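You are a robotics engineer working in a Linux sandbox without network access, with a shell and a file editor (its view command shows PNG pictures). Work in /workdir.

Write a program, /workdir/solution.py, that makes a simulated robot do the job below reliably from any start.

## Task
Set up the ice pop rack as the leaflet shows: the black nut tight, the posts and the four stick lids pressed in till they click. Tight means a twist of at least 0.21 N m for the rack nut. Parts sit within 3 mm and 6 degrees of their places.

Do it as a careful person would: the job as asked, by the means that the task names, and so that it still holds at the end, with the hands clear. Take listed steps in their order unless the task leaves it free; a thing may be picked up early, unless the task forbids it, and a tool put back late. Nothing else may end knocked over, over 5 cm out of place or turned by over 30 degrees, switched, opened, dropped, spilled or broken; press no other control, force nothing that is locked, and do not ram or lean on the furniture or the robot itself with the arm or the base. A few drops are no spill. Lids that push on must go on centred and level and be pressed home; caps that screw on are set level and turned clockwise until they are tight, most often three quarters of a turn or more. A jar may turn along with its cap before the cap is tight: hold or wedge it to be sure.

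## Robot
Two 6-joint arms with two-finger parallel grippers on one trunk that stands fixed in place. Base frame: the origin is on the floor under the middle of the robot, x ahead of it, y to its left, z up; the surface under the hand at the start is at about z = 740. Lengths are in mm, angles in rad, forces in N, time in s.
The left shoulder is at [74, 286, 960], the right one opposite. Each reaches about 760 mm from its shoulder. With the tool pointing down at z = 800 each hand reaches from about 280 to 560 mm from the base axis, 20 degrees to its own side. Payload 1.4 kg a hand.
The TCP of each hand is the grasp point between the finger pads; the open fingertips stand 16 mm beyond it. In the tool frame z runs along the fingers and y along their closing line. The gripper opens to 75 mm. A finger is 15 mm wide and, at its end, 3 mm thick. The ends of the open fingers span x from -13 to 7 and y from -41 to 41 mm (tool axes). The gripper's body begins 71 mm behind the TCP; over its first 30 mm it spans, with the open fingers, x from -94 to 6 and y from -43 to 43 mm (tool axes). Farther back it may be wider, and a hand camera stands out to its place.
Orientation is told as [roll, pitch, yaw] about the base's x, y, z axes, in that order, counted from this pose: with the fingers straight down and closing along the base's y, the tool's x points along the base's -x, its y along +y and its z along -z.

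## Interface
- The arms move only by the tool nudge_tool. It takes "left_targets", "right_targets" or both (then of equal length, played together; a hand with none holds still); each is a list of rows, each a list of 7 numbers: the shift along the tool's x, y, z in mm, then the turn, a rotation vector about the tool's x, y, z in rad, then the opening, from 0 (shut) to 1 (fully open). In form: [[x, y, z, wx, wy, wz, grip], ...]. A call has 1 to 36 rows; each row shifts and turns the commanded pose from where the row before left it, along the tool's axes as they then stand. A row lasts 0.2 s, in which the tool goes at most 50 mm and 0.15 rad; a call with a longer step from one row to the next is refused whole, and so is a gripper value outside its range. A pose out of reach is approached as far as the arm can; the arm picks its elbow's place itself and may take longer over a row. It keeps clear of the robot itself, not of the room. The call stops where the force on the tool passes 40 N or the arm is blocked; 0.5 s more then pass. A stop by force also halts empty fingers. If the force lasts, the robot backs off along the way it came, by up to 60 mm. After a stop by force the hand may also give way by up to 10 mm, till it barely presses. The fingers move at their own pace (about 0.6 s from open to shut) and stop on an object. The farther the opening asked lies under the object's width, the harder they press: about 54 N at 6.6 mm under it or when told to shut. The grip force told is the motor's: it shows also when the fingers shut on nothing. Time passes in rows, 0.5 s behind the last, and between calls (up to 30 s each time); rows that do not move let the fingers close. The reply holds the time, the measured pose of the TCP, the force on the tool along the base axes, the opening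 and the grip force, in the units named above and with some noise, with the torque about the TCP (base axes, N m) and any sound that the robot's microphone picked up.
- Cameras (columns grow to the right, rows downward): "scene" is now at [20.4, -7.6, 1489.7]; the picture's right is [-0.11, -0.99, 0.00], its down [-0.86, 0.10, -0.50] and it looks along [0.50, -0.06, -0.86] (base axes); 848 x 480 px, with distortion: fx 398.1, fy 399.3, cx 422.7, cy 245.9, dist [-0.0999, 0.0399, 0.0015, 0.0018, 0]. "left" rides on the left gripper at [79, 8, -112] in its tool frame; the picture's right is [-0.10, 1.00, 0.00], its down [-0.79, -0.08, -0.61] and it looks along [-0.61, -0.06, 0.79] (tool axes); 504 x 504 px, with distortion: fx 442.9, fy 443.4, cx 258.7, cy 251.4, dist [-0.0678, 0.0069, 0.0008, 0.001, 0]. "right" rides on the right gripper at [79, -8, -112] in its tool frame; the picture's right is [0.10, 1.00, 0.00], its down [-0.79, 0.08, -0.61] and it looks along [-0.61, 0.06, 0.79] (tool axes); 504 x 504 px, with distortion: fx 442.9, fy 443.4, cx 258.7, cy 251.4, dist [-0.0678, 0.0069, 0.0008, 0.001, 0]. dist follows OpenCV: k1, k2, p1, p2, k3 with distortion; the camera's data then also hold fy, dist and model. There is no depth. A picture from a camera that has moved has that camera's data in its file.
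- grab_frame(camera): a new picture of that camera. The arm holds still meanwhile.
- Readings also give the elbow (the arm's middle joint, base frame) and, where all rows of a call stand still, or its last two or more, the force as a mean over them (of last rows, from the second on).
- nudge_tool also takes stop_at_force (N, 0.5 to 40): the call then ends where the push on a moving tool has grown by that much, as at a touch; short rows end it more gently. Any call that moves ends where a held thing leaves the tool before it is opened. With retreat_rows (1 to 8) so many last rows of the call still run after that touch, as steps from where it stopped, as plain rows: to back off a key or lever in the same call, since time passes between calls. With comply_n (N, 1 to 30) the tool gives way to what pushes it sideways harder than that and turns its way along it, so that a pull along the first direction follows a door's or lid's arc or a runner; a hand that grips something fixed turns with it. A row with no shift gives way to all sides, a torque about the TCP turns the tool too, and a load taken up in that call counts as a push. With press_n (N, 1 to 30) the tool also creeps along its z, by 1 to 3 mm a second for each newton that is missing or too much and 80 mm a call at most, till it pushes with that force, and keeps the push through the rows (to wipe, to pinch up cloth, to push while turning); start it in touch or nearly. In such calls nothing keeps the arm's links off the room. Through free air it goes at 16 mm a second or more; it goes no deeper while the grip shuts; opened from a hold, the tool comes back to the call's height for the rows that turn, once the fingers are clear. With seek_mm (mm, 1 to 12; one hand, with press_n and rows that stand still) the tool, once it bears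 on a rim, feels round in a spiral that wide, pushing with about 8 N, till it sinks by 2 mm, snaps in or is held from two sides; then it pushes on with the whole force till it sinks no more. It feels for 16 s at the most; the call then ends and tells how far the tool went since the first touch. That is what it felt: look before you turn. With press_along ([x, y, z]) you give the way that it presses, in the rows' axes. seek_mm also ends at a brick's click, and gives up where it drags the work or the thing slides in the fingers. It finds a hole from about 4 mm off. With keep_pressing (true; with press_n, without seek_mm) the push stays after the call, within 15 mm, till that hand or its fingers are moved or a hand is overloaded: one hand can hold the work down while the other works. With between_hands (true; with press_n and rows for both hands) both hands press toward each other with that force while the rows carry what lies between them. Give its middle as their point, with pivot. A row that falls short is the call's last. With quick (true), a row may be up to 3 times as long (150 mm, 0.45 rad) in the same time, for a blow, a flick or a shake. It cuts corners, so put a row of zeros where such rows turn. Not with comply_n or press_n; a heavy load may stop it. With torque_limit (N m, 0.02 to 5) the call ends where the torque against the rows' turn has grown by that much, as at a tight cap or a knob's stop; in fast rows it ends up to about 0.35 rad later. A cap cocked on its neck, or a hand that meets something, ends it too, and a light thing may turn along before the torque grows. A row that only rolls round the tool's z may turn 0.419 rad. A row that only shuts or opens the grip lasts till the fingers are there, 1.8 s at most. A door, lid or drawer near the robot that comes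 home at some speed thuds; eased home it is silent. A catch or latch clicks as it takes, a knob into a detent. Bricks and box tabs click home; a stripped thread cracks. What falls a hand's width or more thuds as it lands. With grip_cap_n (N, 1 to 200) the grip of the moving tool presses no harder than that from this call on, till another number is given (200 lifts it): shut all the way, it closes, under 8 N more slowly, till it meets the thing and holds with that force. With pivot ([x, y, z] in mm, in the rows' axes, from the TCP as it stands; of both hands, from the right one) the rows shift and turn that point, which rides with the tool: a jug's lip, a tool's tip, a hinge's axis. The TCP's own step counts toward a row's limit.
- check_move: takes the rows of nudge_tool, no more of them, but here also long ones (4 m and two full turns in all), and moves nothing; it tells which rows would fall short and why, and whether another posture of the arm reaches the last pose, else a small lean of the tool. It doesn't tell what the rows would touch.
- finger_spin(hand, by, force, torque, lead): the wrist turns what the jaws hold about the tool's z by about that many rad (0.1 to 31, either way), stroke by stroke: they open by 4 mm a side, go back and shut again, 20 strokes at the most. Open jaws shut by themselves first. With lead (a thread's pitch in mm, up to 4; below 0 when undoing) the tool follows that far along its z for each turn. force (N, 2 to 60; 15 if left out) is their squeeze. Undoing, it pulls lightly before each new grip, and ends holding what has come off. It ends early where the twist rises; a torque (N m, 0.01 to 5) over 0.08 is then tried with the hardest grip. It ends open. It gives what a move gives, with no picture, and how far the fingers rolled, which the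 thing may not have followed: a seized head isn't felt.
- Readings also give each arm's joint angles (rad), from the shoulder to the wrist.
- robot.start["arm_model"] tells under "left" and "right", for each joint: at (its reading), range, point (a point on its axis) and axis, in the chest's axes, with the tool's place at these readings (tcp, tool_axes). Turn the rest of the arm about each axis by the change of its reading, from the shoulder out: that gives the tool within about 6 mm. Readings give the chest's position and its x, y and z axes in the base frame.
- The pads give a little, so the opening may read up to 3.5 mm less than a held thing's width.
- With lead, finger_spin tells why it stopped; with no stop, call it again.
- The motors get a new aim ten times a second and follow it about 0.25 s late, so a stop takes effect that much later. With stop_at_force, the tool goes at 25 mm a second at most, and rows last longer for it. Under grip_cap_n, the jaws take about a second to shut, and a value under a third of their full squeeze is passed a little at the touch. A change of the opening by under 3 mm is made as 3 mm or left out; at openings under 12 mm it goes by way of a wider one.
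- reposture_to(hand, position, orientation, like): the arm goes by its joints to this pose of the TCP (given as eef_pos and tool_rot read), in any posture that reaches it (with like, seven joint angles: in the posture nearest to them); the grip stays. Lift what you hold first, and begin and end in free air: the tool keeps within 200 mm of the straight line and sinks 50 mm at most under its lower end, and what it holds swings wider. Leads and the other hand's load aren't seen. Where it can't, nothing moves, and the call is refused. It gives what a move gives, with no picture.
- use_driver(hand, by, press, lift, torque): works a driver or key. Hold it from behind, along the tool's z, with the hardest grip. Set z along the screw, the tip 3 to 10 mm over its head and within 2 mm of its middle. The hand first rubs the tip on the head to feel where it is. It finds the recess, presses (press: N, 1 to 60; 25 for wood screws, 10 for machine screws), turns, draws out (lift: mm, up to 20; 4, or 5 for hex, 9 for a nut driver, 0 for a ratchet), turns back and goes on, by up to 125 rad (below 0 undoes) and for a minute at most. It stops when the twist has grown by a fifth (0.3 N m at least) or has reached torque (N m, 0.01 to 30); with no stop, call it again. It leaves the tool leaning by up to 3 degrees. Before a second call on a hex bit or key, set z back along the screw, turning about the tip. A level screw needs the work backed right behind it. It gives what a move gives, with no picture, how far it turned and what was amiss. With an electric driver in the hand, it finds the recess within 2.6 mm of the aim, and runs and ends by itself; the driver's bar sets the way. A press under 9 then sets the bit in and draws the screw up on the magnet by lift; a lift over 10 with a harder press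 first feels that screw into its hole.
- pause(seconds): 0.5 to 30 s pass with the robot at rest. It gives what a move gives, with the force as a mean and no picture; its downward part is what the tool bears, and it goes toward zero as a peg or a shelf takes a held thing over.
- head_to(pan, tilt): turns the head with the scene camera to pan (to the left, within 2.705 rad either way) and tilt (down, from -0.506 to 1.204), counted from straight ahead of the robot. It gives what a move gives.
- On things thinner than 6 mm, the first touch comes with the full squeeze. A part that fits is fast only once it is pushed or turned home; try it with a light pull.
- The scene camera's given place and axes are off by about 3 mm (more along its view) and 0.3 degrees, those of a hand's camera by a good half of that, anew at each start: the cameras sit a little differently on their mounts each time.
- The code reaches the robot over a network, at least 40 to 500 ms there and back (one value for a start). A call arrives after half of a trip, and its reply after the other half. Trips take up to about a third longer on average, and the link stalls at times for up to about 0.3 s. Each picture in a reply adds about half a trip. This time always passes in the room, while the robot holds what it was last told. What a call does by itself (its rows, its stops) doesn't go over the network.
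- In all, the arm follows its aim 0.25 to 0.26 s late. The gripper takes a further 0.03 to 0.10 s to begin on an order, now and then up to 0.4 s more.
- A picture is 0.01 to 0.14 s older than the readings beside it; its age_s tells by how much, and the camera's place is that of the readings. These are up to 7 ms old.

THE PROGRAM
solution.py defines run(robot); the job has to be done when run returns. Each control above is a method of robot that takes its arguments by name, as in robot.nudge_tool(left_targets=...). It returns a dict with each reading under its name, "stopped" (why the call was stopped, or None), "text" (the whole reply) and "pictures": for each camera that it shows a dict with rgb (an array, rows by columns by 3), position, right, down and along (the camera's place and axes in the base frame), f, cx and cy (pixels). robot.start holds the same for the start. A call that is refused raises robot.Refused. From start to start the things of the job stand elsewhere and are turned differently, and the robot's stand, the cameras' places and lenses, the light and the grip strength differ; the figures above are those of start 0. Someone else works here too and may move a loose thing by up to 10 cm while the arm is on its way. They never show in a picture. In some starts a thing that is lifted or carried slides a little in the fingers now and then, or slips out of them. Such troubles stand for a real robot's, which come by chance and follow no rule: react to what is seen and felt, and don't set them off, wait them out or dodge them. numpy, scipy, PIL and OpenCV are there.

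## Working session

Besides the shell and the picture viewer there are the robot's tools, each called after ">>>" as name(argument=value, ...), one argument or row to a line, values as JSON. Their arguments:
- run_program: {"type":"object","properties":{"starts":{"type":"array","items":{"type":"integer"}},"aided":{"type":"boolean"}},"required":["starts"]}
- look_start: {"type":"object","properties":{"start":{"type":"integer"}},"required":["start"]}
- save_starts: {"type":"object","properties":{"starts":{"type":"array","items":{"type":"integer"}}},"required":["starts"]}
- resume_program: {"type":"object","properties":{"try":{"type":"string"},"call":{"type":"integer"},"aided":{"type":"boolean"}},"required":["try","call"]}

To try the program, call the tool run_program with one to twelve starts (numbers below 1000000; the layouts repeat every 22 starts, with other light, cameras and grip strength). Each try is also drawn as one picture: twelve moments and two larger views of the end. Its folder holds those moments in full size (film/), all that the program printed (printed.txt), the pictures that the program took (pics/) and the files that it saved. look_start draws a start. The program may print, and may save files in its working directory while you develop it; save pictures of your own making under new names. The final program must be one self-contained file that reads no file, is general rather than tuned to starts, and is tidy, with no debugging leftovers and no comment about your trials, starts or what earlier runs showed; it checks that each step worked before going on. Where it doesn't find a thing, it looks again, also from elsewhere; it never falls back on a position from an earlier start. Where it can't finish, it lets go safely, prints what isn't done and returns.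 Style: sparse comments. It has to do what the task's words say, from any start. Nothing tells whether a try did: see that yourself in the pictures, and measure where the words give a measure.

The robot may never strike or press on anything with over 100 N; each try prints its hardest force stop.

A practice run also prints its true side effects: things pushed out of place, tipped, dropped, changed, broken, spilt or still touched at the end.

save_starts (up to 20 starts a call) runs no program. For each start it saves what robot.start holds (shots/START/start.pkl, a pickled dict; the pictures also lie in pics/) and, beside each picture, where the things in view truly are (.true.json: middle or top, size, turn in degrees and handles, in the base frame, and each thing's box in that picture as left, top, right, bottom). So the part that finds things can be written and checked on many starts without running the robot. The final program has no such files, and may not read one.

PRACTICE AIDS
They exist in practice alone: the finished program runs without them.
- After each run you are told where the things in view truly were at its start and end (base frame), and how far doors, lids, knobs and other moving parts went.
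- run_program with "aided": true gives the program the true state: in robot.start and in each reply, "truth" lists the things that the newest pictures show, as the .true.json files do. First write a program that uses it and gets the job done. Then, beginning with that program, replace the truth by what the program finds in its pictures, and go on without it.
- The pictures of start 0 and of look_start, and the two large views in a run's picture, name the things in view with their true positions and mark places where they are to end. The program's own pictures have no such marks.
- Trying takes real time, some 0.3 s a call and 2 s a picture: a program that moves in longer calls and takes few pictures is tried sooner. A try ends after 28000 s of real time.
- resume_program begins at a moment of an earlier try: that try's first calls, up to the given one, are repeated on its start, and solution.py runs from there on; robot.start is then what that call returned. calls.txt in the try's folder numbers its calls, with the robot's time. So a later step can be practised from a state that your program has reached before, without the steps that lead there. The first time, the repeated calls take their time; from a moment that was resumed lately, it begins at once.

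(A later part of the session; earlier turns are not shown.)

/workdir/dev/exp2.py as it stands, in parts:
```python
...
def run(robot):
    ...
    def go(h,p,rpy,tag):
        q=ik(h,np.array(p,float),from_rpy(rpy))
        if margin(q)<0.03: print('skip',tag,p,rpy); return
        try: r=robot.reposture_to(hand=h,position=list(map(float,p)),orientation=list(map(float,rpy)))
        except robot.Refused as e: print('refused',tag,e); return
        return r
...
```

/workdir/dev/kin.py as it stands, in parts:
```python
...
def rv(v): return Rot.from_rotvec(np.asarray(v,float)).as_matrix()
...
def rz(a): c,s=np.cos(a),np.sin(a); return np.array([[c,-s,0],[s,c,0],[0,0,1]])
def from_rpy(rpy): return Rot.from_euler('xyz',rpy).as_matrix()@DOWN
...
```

```bash
cd /workdir; ls runs/005_start0; cat > dev/mont.py <<'EOF'
import cv2,numpy as np
def mont(ims,fn,n=3,labels=None):
    ims=[np.ascontiguousarray(i) for i in ims]
    if labels is not None:
        for i,l in zip(ims,labels): cv2.putText(i,str(l),(5,20),0,0.6,(0,255,255),2)
    H=max(i.shape[0] for i in ims);W=max(i.shape[1] for i in ims)
    ims=[cv2.copyMakeBorder(i,0,H-i.shape[0],0,W-i.shape[1],0) for i in ims]
    while len(ims)%n: ims.append(ims[0]*0)
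    cv2.imwrite(fn,np.vstack([np.hstack(ims[k:k+n]) for k in range(0,len(ims),n)]))
EOF
cd dev; python3 - <<'EOF'
import pickle
from mont import *
L=pickle.load(open('../runs/005_start0/log.pkl','rb'))
print(len(L), L[0]['truth'])
for k in range(0,len(L),9):
    mont([l['pic']['rgb'][::-1,::-1,::-1] for l in L[k:k+9]],f'a{k//9}.png',3,[f"{k+i} {l['tag']}" for i,l in enumerate(L[k:k+9])])
EOF
```

```text
calls.txt
film
film.png
log.pkl
pics
printed.txt
solution.py
24 [{'name': 'mold plate', 'centre': [564.0, -135.0, 756.0], 'size': [312.0, 56.0, 5.0], 'yaw': -105.0, 'tilt': 0, 'foot_top_z': [754.0, 759.0]}, {'name': 'round pop mold', 'centre': [316.0, 114.0, 784.0], 'size': [40.0, 40.0, 88.0], 'yaw': -27.0, 'tilt': 0, 'foot_top_z': [740.0, 828.0]}, {'name': 'round pop mold', 'centre': [506.0, 364.0, 784.0], 'size': [40.0, 40.0, 88.0], 'yaw': -160.0, 'tilt': 0, 'foot_top_z': [740.0, 828.0]}, {'name': 'flat pop mold', 'centre': [623.0, 93.0, 784.0], 'size': [30.0, 46.0, 88.0], 'yaw': -115.0, 'tilt': 0, 'foot_top_z': [740.0, 828.0]}, {'name': 'flat pop mold', 'centre': [673.0, 179.0, 784.0], 'size': [30.0, 46.0, 88.0], 'yaw': -74.0, 'tilt': 0, 'foot_top_z': [740.0, 828.0]}, {'name': 'rack post', 'centre': [345.0, 265.0, 793.0], 'size': [18.0, 18.0, 88.0], 'yaw': -90.0, 'tilt': 0, 'foot_top_z': [749.0, 837.0]}, {'name': 'rack post', 'centre': [345.0, 215.0, 793.0], 'size': [18.0, 18.0, 88.0], 'yaw': -90.0, 'tilt': 0, 'foot_top_z': [749.0, 837.0]}, {'name': 'rack nut', 'centre': [300.0, -69.0, 751.0], 'size': [30.0, 30.0, 22.0], 'yaw': -73.0, 'tilt': 0, 'foot_top_z': [740.0, 762.0]}, {'name': 'round stick lid', 'centre': [514.0, -555.0, 763.0], 'size': [42.0, 42.0, 100.0], 'yaw': -112.0, 'tilt': 110, 'foot_top_z': [726.0, 800.0]}, {'name': 'flat stick lid', 'centre': [403.0,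 -340.0, 766.0], 'size': [32.0, 50.0, 100.0], 'yaw': 90.0, 'tilt': 115, 'foot_top_z': [728.0, 803.0]}, {'name': 'flat stick lid', 'centre': [268.0, -371.0, 758.0], 'size': [32.0, 50.0, 100.0], 'yaw': 10.0, 'tilt': 107, 'foot_top_z': [729.0, 788.0]}, {'name': 'rack base', 'centre': [420.0, -100.0, 793.0], 'size': [330.0, 110.0, 106.0], 'yaw': -90.0, 'tilt': 0, 'foot_top_z': [740.0, 846.0]}, {'name': 'plate rest', 'centre': [564.0, -135.0, 747.0], 'size': [200.0, 56.0, 14.0], 'yaw': -105.0, 'tilt': 0, 'foot_top_z': [740.0, 754.0]}, {'name': 'mold board', 'centre': [425.0, 215.0, 755.0], 'size': [160.0, 250.0, 30.0], 'yaw': -90.0, 'tilt': 0, 'foot_top_z': [740.0, 770.0]}, {'name': 'lid board', 'centre': [425.0, -415.0, 773.0], 'size': [150.0, 190.0, 66.0], 'yaw': -90.0, 'tilt': 0, 'foot_top_z': [740.0, 806.0]}, {'name': 'ice pop rack leaflet', 'centre': [791.0, -130.0, 873.0], 'size': [420.0, 193.0, 265.0], 'yaw': -82.0, 'tilt': 0, 'foot_top_z': [740.0, 1005.0]}]
```

View /workdir/dev/a0.png

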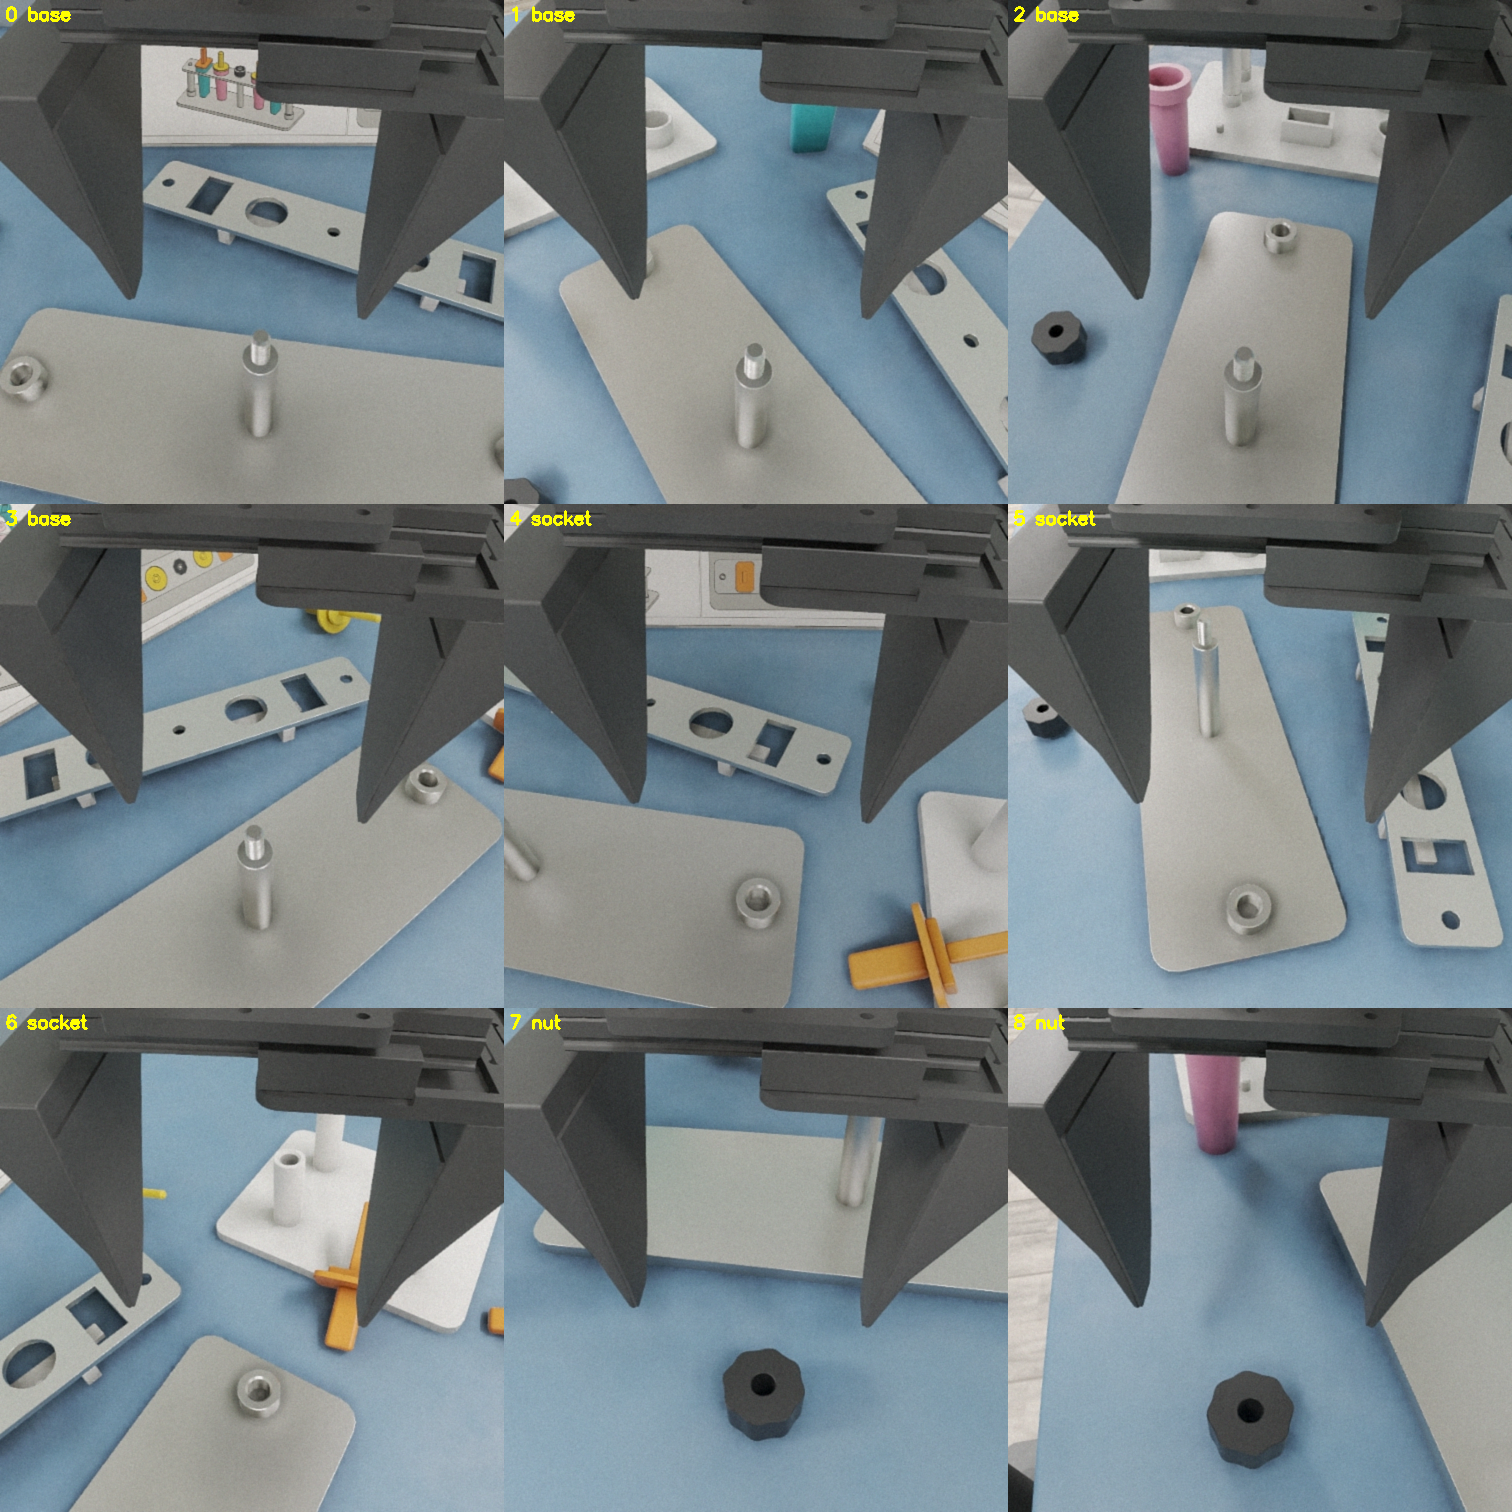

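View /workdir/dev/a1.png

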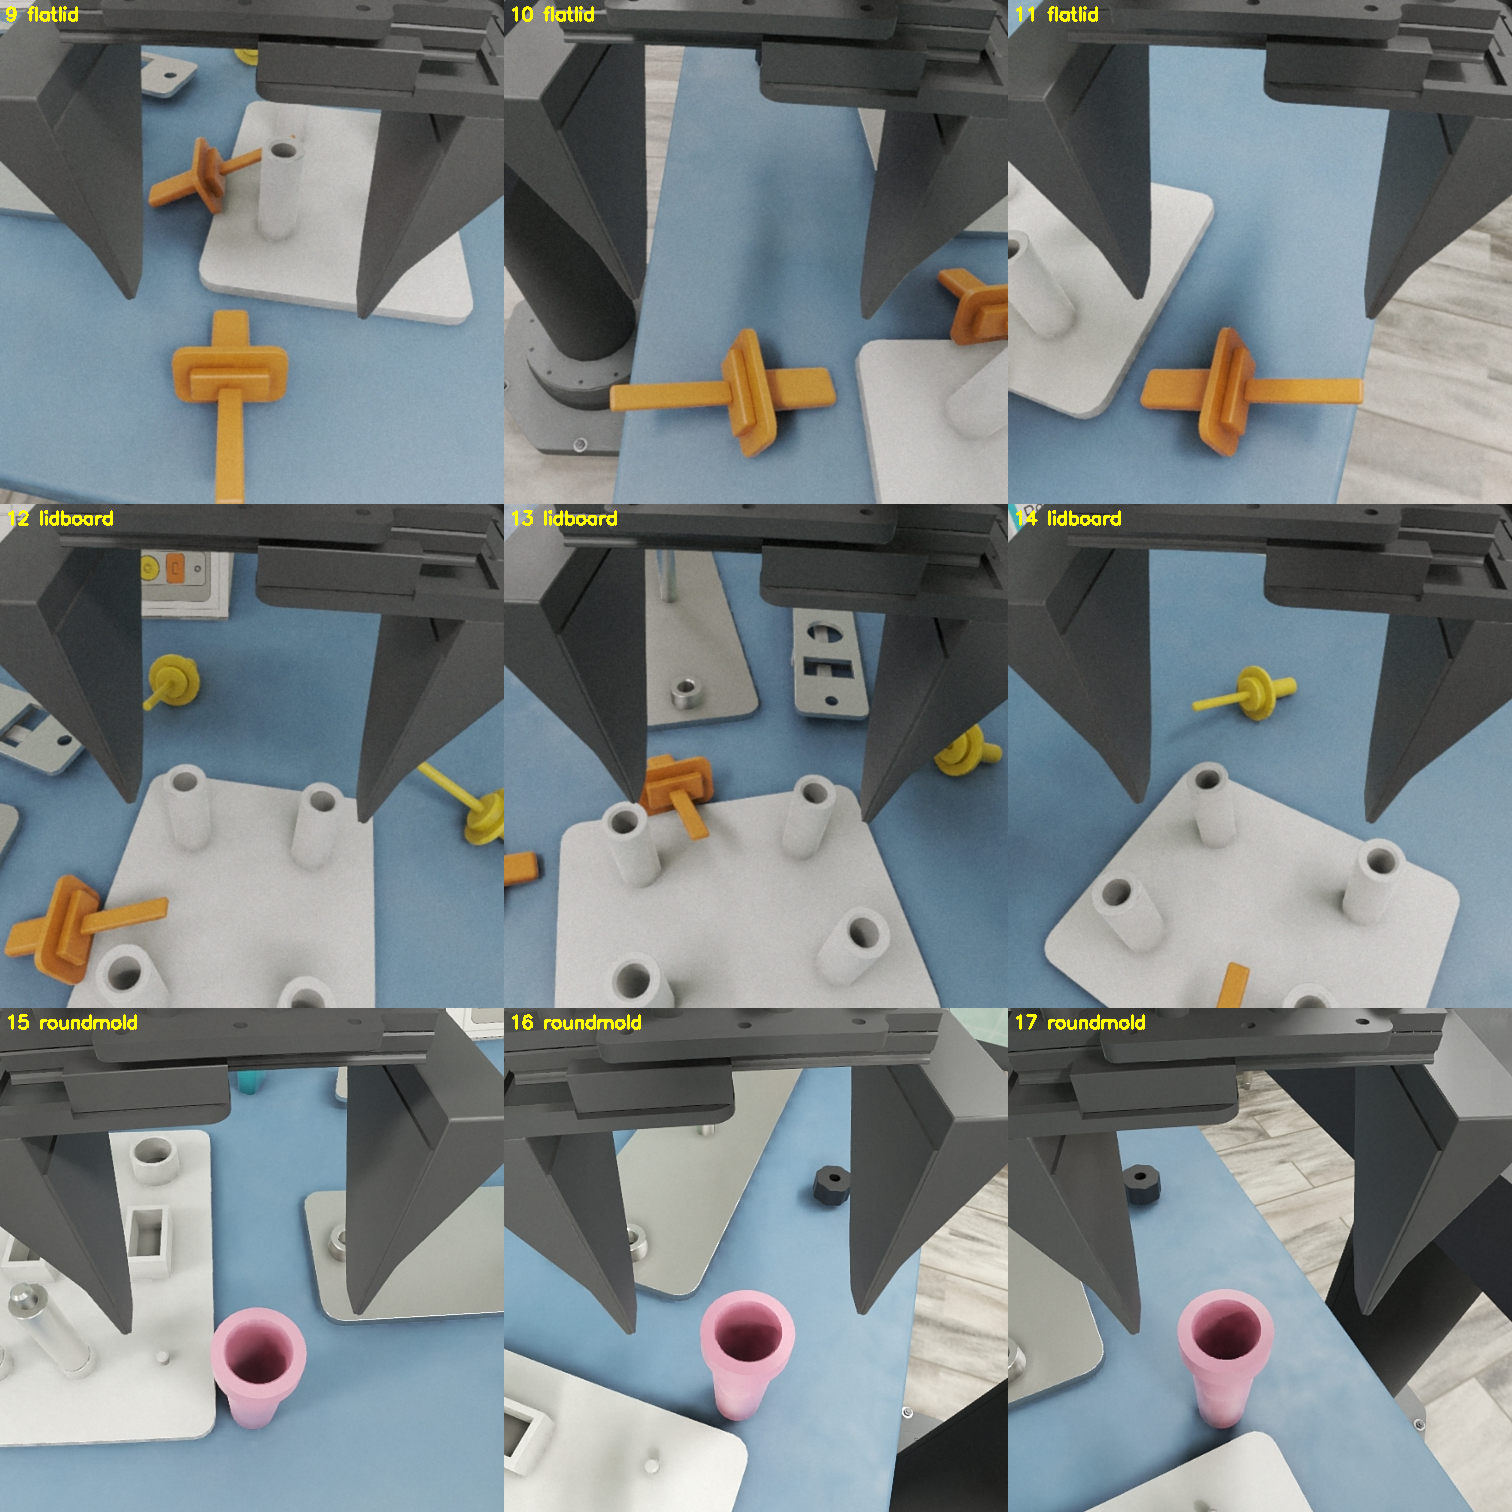

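View /workdir/dev/a2.png

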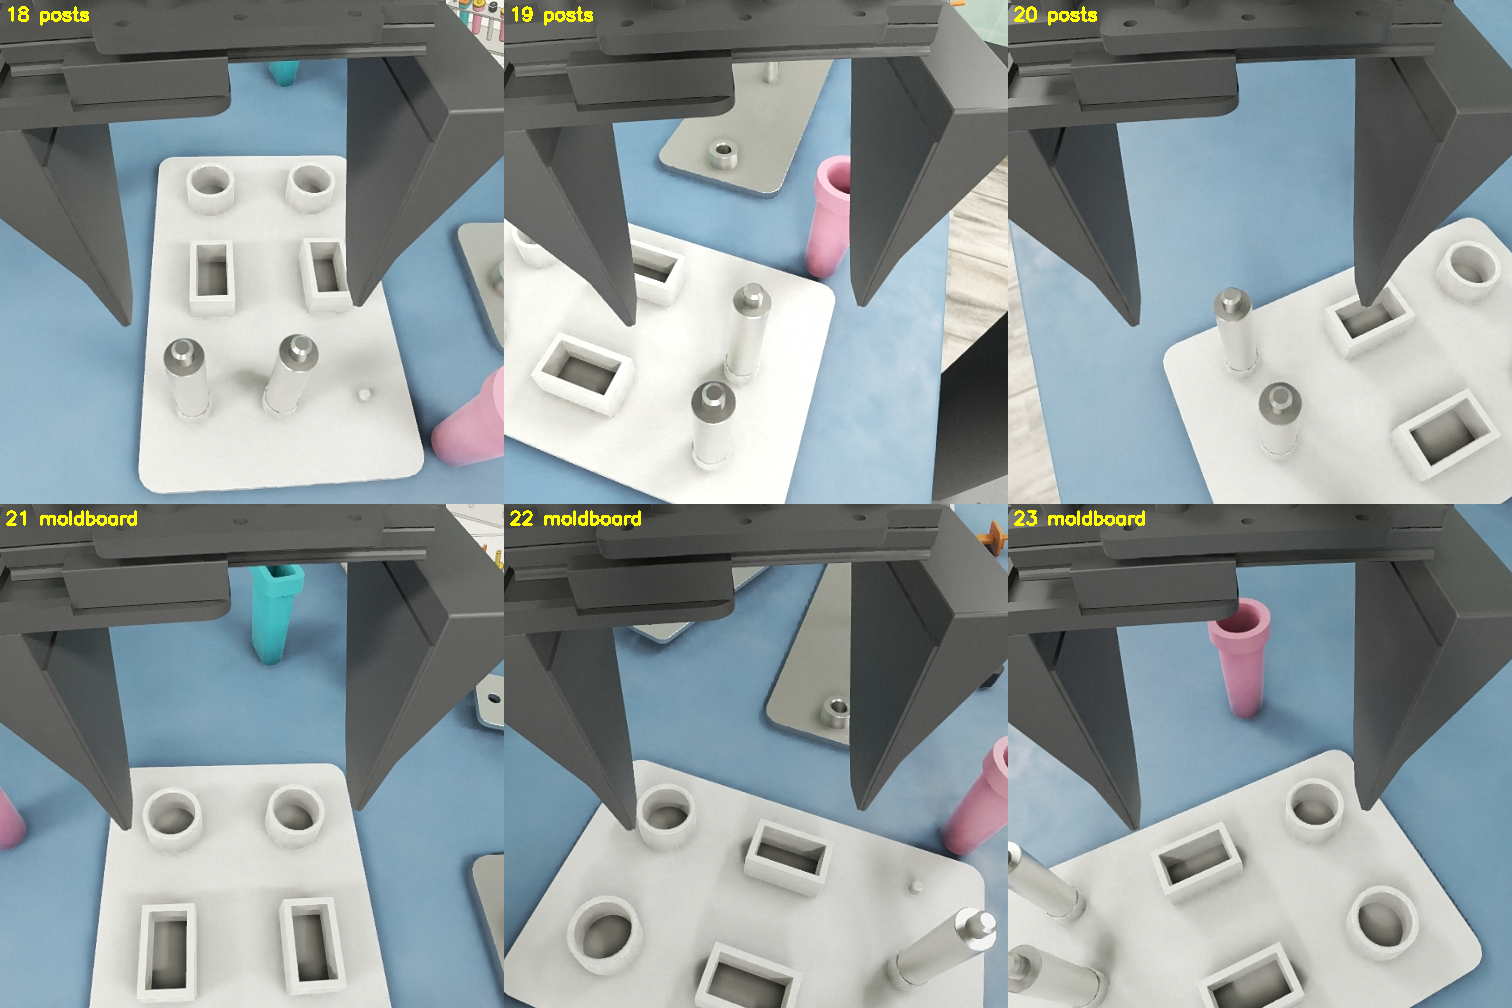

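```bash
cd /workdir/dev; cat > vis0.py <<'EOF'
import numpy as np, cv2
from scipy import ndimage
from kin import *
np.set_printoptions(precision=2,suppress=True,linewidth=170)
def T(R=np.eye(3),p=(0,0,0)):
    M=np.eye(4);M[:3,:3]=R;M[:3,3]=p;return M
def inv(M): return T(M[:3,:3].T,-M[:3,:3].T@M[:3,3])
def ap(M,P): return np.asarray(P)@M[:3,:3].T+M[:3,3]
def ring(a,b,r,n=8):
    t=(np.arange(n)+0.5)/n*np.pi/2 if min(a,b)-r<1e-6 and abs(a-b)<1e-6 else np.linspace(0,np.pi/2,n)
    q=np.c_[a-r+r*np.cos(t),b-r+r*np.sin(t)]
    return np.vstack([q,q[::-1]*[-1,1],-q,q[::-1]*[1,-1]])
class Solid:
    def __init__(s,z0,z1,sec0,sec1=None,at=(0,0),hole=False):
        f=lambda c:(c,c,c) if np.isscalar(c) else c
        sec1=sec0 if sec1 is None else sec1
        lo,hi=ring(*f(sec0))+at,ring(*f(sec1))+at
        s.hole=hole;n=len(lo);s.n=n
        s.lo=np.c_[lo,np.full(n,z0)];s.hi=np.c_[hi,np.full(n,z1)]
        N=np.cross(np.roll(s.lo,-1,0)-s.lo+np.roll(s.hi,-1,0)-s.hi,s.hi-s.lo);N/=np.linalg.norm(N,axis=1)[:,None]+1e-12
        s.N=np.vstack([N,[0,0,-1],[0,0,1]]);s.d=np.r_[(N*s.lo).sum(1),-z0,z1]
        s.V=np.vstack([s.lo,s.hi])
    def edges(s,c):
        front=s.N@c>s.d;n=s.n;i=np.arange(n);j=(i+1)%n;side=front[:n];E=[]
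        if s.hole:
            for k,o in ((n,0),(n+1,n)):
                if front[k]: E.append(np.c_[i+o,j+o,np.full(n,2)])
        else:
            for k,o in ((n,0),(n+1,n)):
                m=side|front[k];E.append(np.c_[i+o,j+o,side&front[k]][m])
            m=side!=np.roll(side,1);E.append(np.c_[i,i+n,0*i][m])
        return np.vstack(E) if E else np.zeros((0,3),int)
    def blocks(s,P,c,eps=0.3):
        h=P@s.N.T-s.d+eps;g=(c-P)@s.N.T
        t=-h/np.where(np.abs(g)<1e-9,1e-9,g)
        return np.maximum(np.where(g<0,t,0).max(1),0)<np.minimum(np.where(g>=0,t,1).min(1),1)
def samples(model,c,f,step=4):
    out=[]
    for k,s in enumerate(model):
        E=s.edges(c)
        if not len(E): continue
        A,B=s.V[E[:,0]],s.V[E[:,1]]
        u,v=A-c,B-c
        L=f*np.linalg.norm(np.cross(u,v),axis=1)/(np.linalg.norm(u,axis=1)*np.linalg.norm(v,axis=1))
        cum=np.r_[0,np.cumsum(L)];pos=np.arange(step/2,cum[-1],step)
        e=np.searchsorted(cum,pos)-1;t=(pos-cum[e])/L[e]
        P=A[e]+(B-A)[e]*t[:,None];ok=np.ones(len(P),bool)
        for o in model:
            if o is not s and not o.hole: ok&=~o.blocks(P,c,0.02 if s.hole else 0.3)
        out.append(np.c_[np.full(len(e),k),E[e],t][ok])
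    return np.vstack(out)
def points(model,S):
    V=np.array([s.V for s in model]);k,a,b=S[:,:3].astype(int).T
    A,B=V[k,a],V[k,b];D=B-A
    return A+D*S[:,4:5],D/(np.linalg.norm(D,axis=1)[:,None]+1e-9)
def proj(pic,Pc):
    k1,k2,p1,p2,_=pic['dist'];z=np.maximum(Pc[...,2],1)
    x=np.clip(Pc[...,0]/z,-1.5,1.5);y=np.clip(Pc[...,1]/z,-1.5,1.5);r=x*x+y*y;g=1+r*(k1+k2*r)
    return np.stack([pic['f']*(x*g+2*p1*x*y+p2*(r+2*x*x))+pic['cx'],pic['fy']*(y*g+p1*(r+2*y*y)+2*p2*x*y)+pic['cy']],-1)
def campose(pic):
    R=np.c_[pic['right'],pic['down'],pic['along']];u,_,v=np.linalg.svd(R);return T(u@v,pic['position'])
def delta(x): return T(rv(x[3:6]),x[:3])
def search(img,uv,nrm,rng):
    s=np.arange(-rng-1,rng+1.01,0.5);tan=nrm[:,::-1]*[-1,1];prof=0
    for o in (-1,0,1):
        Q=(uv[:,None]+nrm[:,None]*s[None,:,None]+o*tan[:,None]).astype(np.float32)
        prof=prof+cv2.remap(img,Q[...,0],Q[...,1],cv2.INTER_LINEAR,borderMode=cv2.BORDER_REPLICATE)/3
    g=np.linalg.norm(prof[:,4:]-prof[:,:-4],axis=2);s=s[2:-2]
    pk=(g[:,1:-1]>=g[:,:-2])&(g[:,1:-1]>g[:,2:])
    sc=np.where(pk,np.minimum(g[:,1:-1],30)+0.1*g[:,1:-1],0)*np.exp(-0.5*(s[1:-1]/(0.7*rng))**2)
    i=sc.argmax(1)+1;r=np.arange(len(uv));a,b,c=g[r,i-1],g[r,i],g[r,i+1]
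    return s[i]+0.25*(a-c)/np.minimum(a-2*b+c,-1e-6),np.where(sc.max(1)>0,b,0)
FING={'right':[(0,504),(0,402),(70,290),(136,182),(150,186),(150,300),(128,400),(252,398),(252,452),(358,454),(358,220),(368,200),(382,202),(504,372),(504,504)],
      'left':[(504,504),(504,392),(384,174),(368,176),(372,250),(398,382),(268,390),(268,444),(162,446),(162,210),(150,192),(136,198),(0,366),(0,504)]}
def fmask(h):
    m=np.zeros((504,504),np.uint8);cv2.fillPoly(m,[np.array(FING[h])],1);return cv2.dilate(m,np.ones((9,9)))>0
def draw(pic,C,objs,scale=2,img=None):
    im=cv2.resize(pic['rgb'][...,::-1],None,fx=scale,fy=scale,interpolation=cv2.INTER_CUBIC) if img is None else img
    for model,M in objs:
        X=inv(C)@M;S=samples(model,inv(X)[:3,3],pic['f'],3);P,_=points(model,S);Pc=ap(X,P)
        for (u,v),k,z in zip(proj(pic,Pc),S[:,3],Pc[:,2]):
            if z>20: cv2.circle(im,(int(((u+.5)*scale-.5)*4),int(((v+.5)*scale-.5)*4)),3,[(0,0,255),(0,200,0),(255,0,255)][int(k)],-1,cv2.LINE_AA,2)
    return im
EOF
cat > geo.py <<'EOF'
from vis0 import *
G=dict(bt=8,br=12,pr=9,pz=90,sr=4,sx=140,so=12,si=6,sz=22,
 ph=5,pe=5,plr=8,rx=48,rr=17.5,fx=96,fa=12.5,fb=20.5,
 mt=8,mr=12,lt=8,lr=12,tx=40,ty=55,tyo=0,to=11,ti=7,
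 hx=40,hy=90,ho=19,hi=15,hz=30,kx=40,ky=5,ka=14,kb=23,kia=10,kib=19,
 qr=9,qz0=12,qz1=81,qt=4,qb=6)
def models(g):
    S=Solid;M={}
    M['base']=[S(0,g['bt'],(165,55,g['br'])),S(g['bt'],g['pz'],g['pr']),S(g['pz'],106,g['sr'])]+[s for x in(-1,1) for s in (S(g['bt'],g['sz'],g['so'],at=(x*g['sx'],0)),S(g['bt'],g['sz'],g['si'],at=(x*g['sx'],0),hole=True))]
    M['plate']=[S(0,5,(156,28,g['plr'])),S(0,5,g['ph'],hole=True)]+[s for x in(-1,1) for s in (S(0,5,g['pe'],at=(x*g['sx'],0),hole=True),S(0,5,g['rr'],at=(x*g['rx'],0),hole=True),S(0,5,(g['fa'],g['fb'],.3),at=(x*g['fx'],0),hole=True))]
    M['lboard']=[S(0,g['lt'],(75,95,g['lr']))]+[s for x in(-1,1) for y in(-1,1) for s in (S(g['lt'],66,g['to'],at=(x*g['tx'],y*g['ty']+g['tyo'])),S(g['lt'],66,g['ti'],at=(x*g['tx'],y*g['ty']+g['tyo']),hole=True))]
    M['mboard']=[S(0,g['mt'],(80,125,g['mr']))]+[s for x in(-1,1) for s in (S(g['mt'],g['hz'],g['ho'],at=(x*g['hx'],g['hy'])),S(g['mt'],g['hz'],g['hi'],at=(x*g['hx'],g['hy']),hole=True),S(g['mt'],g['hz'],(g['ka'],g['kb'],.3),at=(x*g['kx'],g['ky'])),S(g['mt'],g['hz'],(g['kia'],g['kib'],.3),at=(x*g['kx'],g['ky']),hole=True))]
    M['post']=[S(g['qz0'],g['qz1'],g['qr']),S(g['qz1'],88,g['qt'])]
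    return M
D=np.radians
POSE0=[('base',T(rz(D(-90)),(420,-100,740))),('plate',T(rz(D(-105)),(564,-135,754))),('lboard',T(rz(D(-90)),(425,-415,740))),('mboard',T(rz(D(-90)),(425,215,740))),('post',T(p=(345,265,749))),('post',T(p=(345,215,749)))]
EOF
python3 - <<'EOF'
import pickle
from geo import *
from mont import *
L=pickle.load(open('../runs/005_start0/log.pkl','rb'))
M=models(G)
ids=[0,2,4,12,15,18]
ims=[]
for i in ids:
    im=draw(L[i]['pic'],campose(L[i]['pic']),[(M[n],P) for n,P in POSE0],1); im[fmask(L[i]['hand'])]//=2; ims.append(im[::-1,::-1])
mont(ims,'a.png',3,ids)
for l in L[:2]+L[-2:]:
    print(inv(T(from_rpy(l['rpy']),l['p']))@campose(l['pic']))
EOF
```

```text
[[   0.1    -0.79   -0.61   79.63]
 [   1.      0.08    0.06   -7.51]
 [   0.     -0.61    0.79 -112.5 ]
 [   0.      0.      0.      1.  ]]
[[   0.1    -0.79   -0.61   79.45]
 [   1.      0.08    0.06   -7.48]
 [  -0.     -0.61    0.79 -112.37]
 [   0.      0.      0.      1.  ]]
[[  -0.1    -0.79   -0.61   78.9 ]
 [   1.     -0.08   -0.06    7.09]
 [  -0.     -0.61    0.79 -112.85]
 [   0.      0.      0.      1.  ]]
[[  -0.1    -0.79   -0.61   79.37]
 [   1.     -0.08   -0.06    7.93]
 [   0.     -0.61    0.79 -112.98]
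 [   0.      0.      0.      1.  ]]
```

View /workdir/dev/a.png

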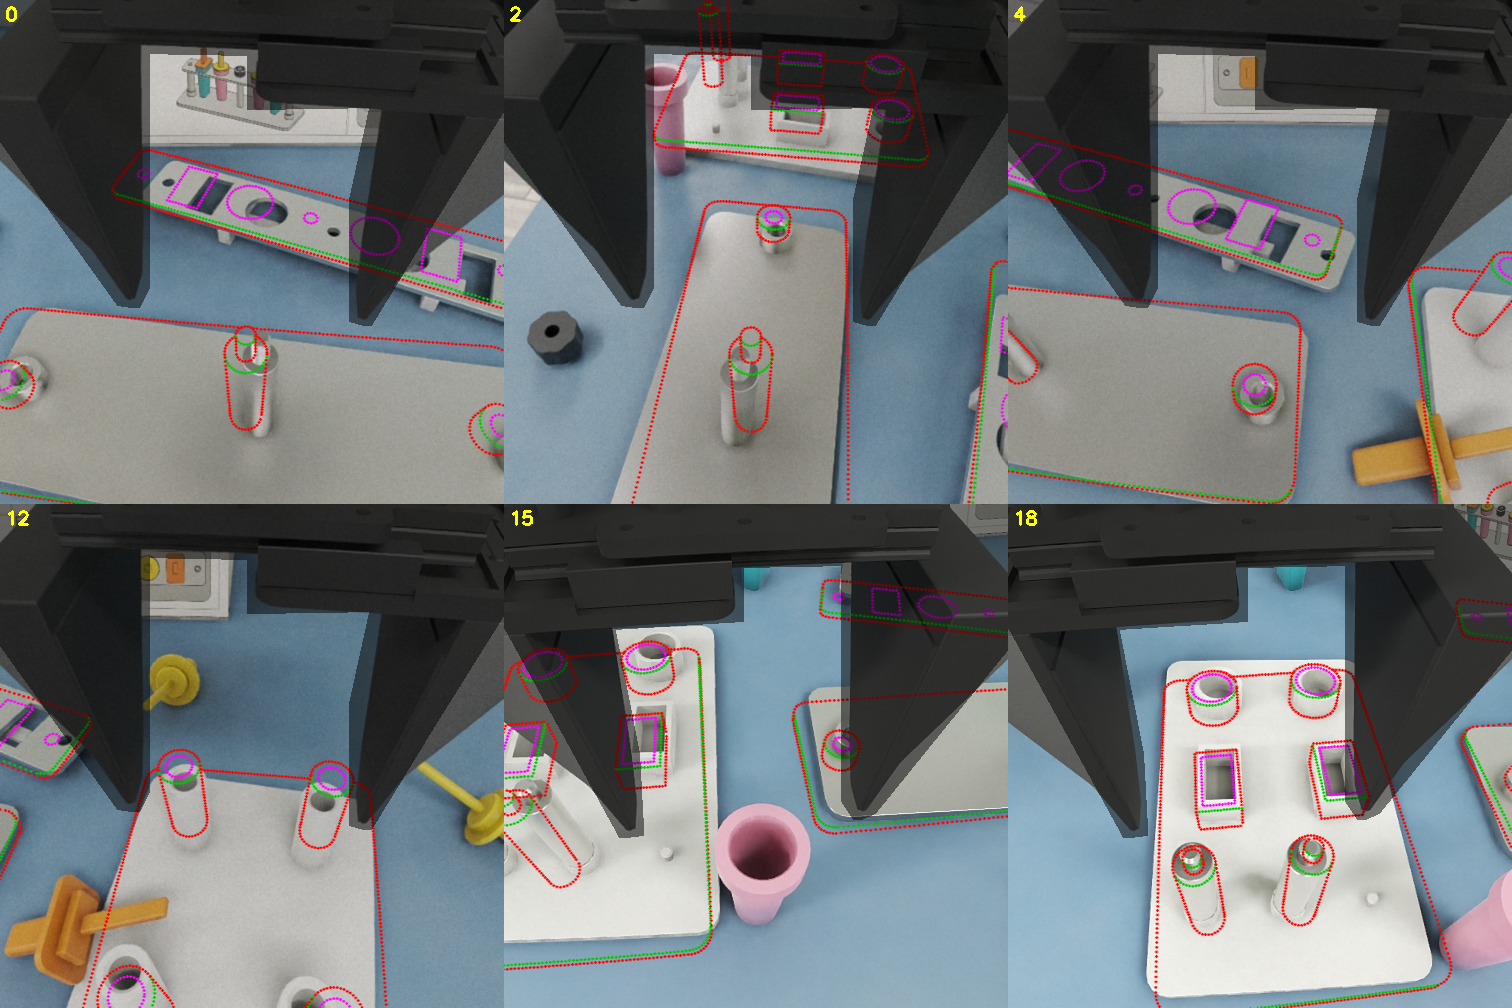

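```bash
cd /workdir/dev; cat > ba.py <<'EOF'
import pickle
from geo import *
from mont import *
from scipy.optimize import least_squares
def prep(l):
    l['img']=cv2.GaussianBlur(l['pic']['rgb'].astype(np.float32),(0,0),0.7); l['mask']=fmask(l['hand']); l['C0']=campose(l['pic'])
def gather(l,C,objs,rng,step=4):
    out=[];pic=l['pic']
    for k,(model,M) in enumerate(objs):
        X=inv(C)@M
        S=samples(model,inv(X)[:3,3],pic['f'],step);P,Dr=points(model,S);Pc=ap(X,P)
        uv=proj(pic,Pc);t=proj(pic,ap(X,P+.2*Dr))-uv;t/=np.linalg.norm(t,axis=1)[:,None]+1e-9;n=t[:,::-1]*[1,-1]
        ok=(Pc[:,2]>30)&(uv>3).all(1)&(uv<500).all(1)
        ok[ok]=~l['mask'][uv[ok,1].astype(int),uv[ok,0].astype(int)]
        for j,(m2,M2) in enumerate(objs):
            if j!=k and ok.any():
                Y=inv(M2)@M;c2=ap(inv(M2),C[:3,3])
                for s in m2:
                    if not s.hole: ok&=~s.blocks(ap(Y,P),c2)
        if ok.sum()<5: continue
        S,P,uv,n=S[ok],P[ok],uv[ok],n[ok]
        d,g=search(l['img'],uv,n,rng)
        out.append(dict(k=k,S=S,P=P,uv=uv+n*d[:,None],n=n,w=np.clip((g-4)/16,0,1),d=d))
    return out
def fitcam(l,C,objs,rngs=(20,14,10,6,4,3)):
    for rng in rngs:
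        obs=gather(l,C,objs,rng,6)
        if not obs: return C,0
        W=np.vstack([ap(objs[o['k']][1],o['P']) for o in obs]);uv=np.vstack([o['uv'] for o in obs]);n=np.vstack([o['n'] for o in obs]);w=np.concatenate([o['w'] for o in obs])
        for it in range(3):
            f=lambda x:((proj(l['pic'],ap(inv(C@delta(x)),W))-uv)*n).sum(1)
            r=f(np.zeros(6));J=np.array([(f(e*1e-4)-r)/1e-4 for e in np.eye(6)]).T
            ww=w/(1+(r/(rng/4))**2)/(rng/4)**2/10
            E=inv(l['C0'])@C;e=np.r_[E[:3,3],Rot.from_matrix(E[:3,:3]).as_rotvec()];Pi=np.diag(1/np.r_[[8.]*3,[.06]*3]**2)
            C=C@delta(-np.linalg.solve(J.T@(J*ww[:,None])+Pi,J.T@(ww*r)+Pi@e))
    return C,(w*np.exp(-r**2/2)).mean()
def init(l,objs,n=12):
    rng=np.random.default_rng(0);best=(None,-1)
    for i in range(n):
        C,s=fitcam(l,l['C0']@delta(rng.normal(size=6)*np.r_[[4]*3,[.03]*3]*(i>0)),objs)
        if s>best[1]: best=(C,s)
    return best
if __name__=='__main__':
    L=pickle.load(open('../runs/005_start0/log.pkl','rb'))
    M=models(G);objs=[(M[n],P) for n,P in POSE0]
    for i,l in enumerate(L):
        prep(l);l['C'],s=init(l,objs,8);print(i,round(s,2),end='; ')
    pickle.dump(L,open('L0.pkl','wb'))
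    ims=[draw(l['pic'],l['C'],objs,1)[::-1,::-1] for l in L]
    mont([cv2.resize(i,None,fx=.75,fy=.75,interpolation=cv2.INTER_AREA) for i in ims],'a.png',5,range(24))
EOF
time python3 ba.py
```

```text
0 0.58; 1 0.67; 2 0.63; 3 0.58; 4 0.6; 5 0.63; 6 0.32; 7 0.78; 8 0.42; 9 0.49; 10 0.37; 11 0.7; 12 0.4; 13 0.41; 14 0.4; 15 0.49; 16 0.56; 17 0.69; 18 0.48; 19 0.54; 20 0.5; 21 0.47; 22 0.41; 23 0.4; 
real	0m49.018s
user	0m48.487s
sys	0m0.632s
```

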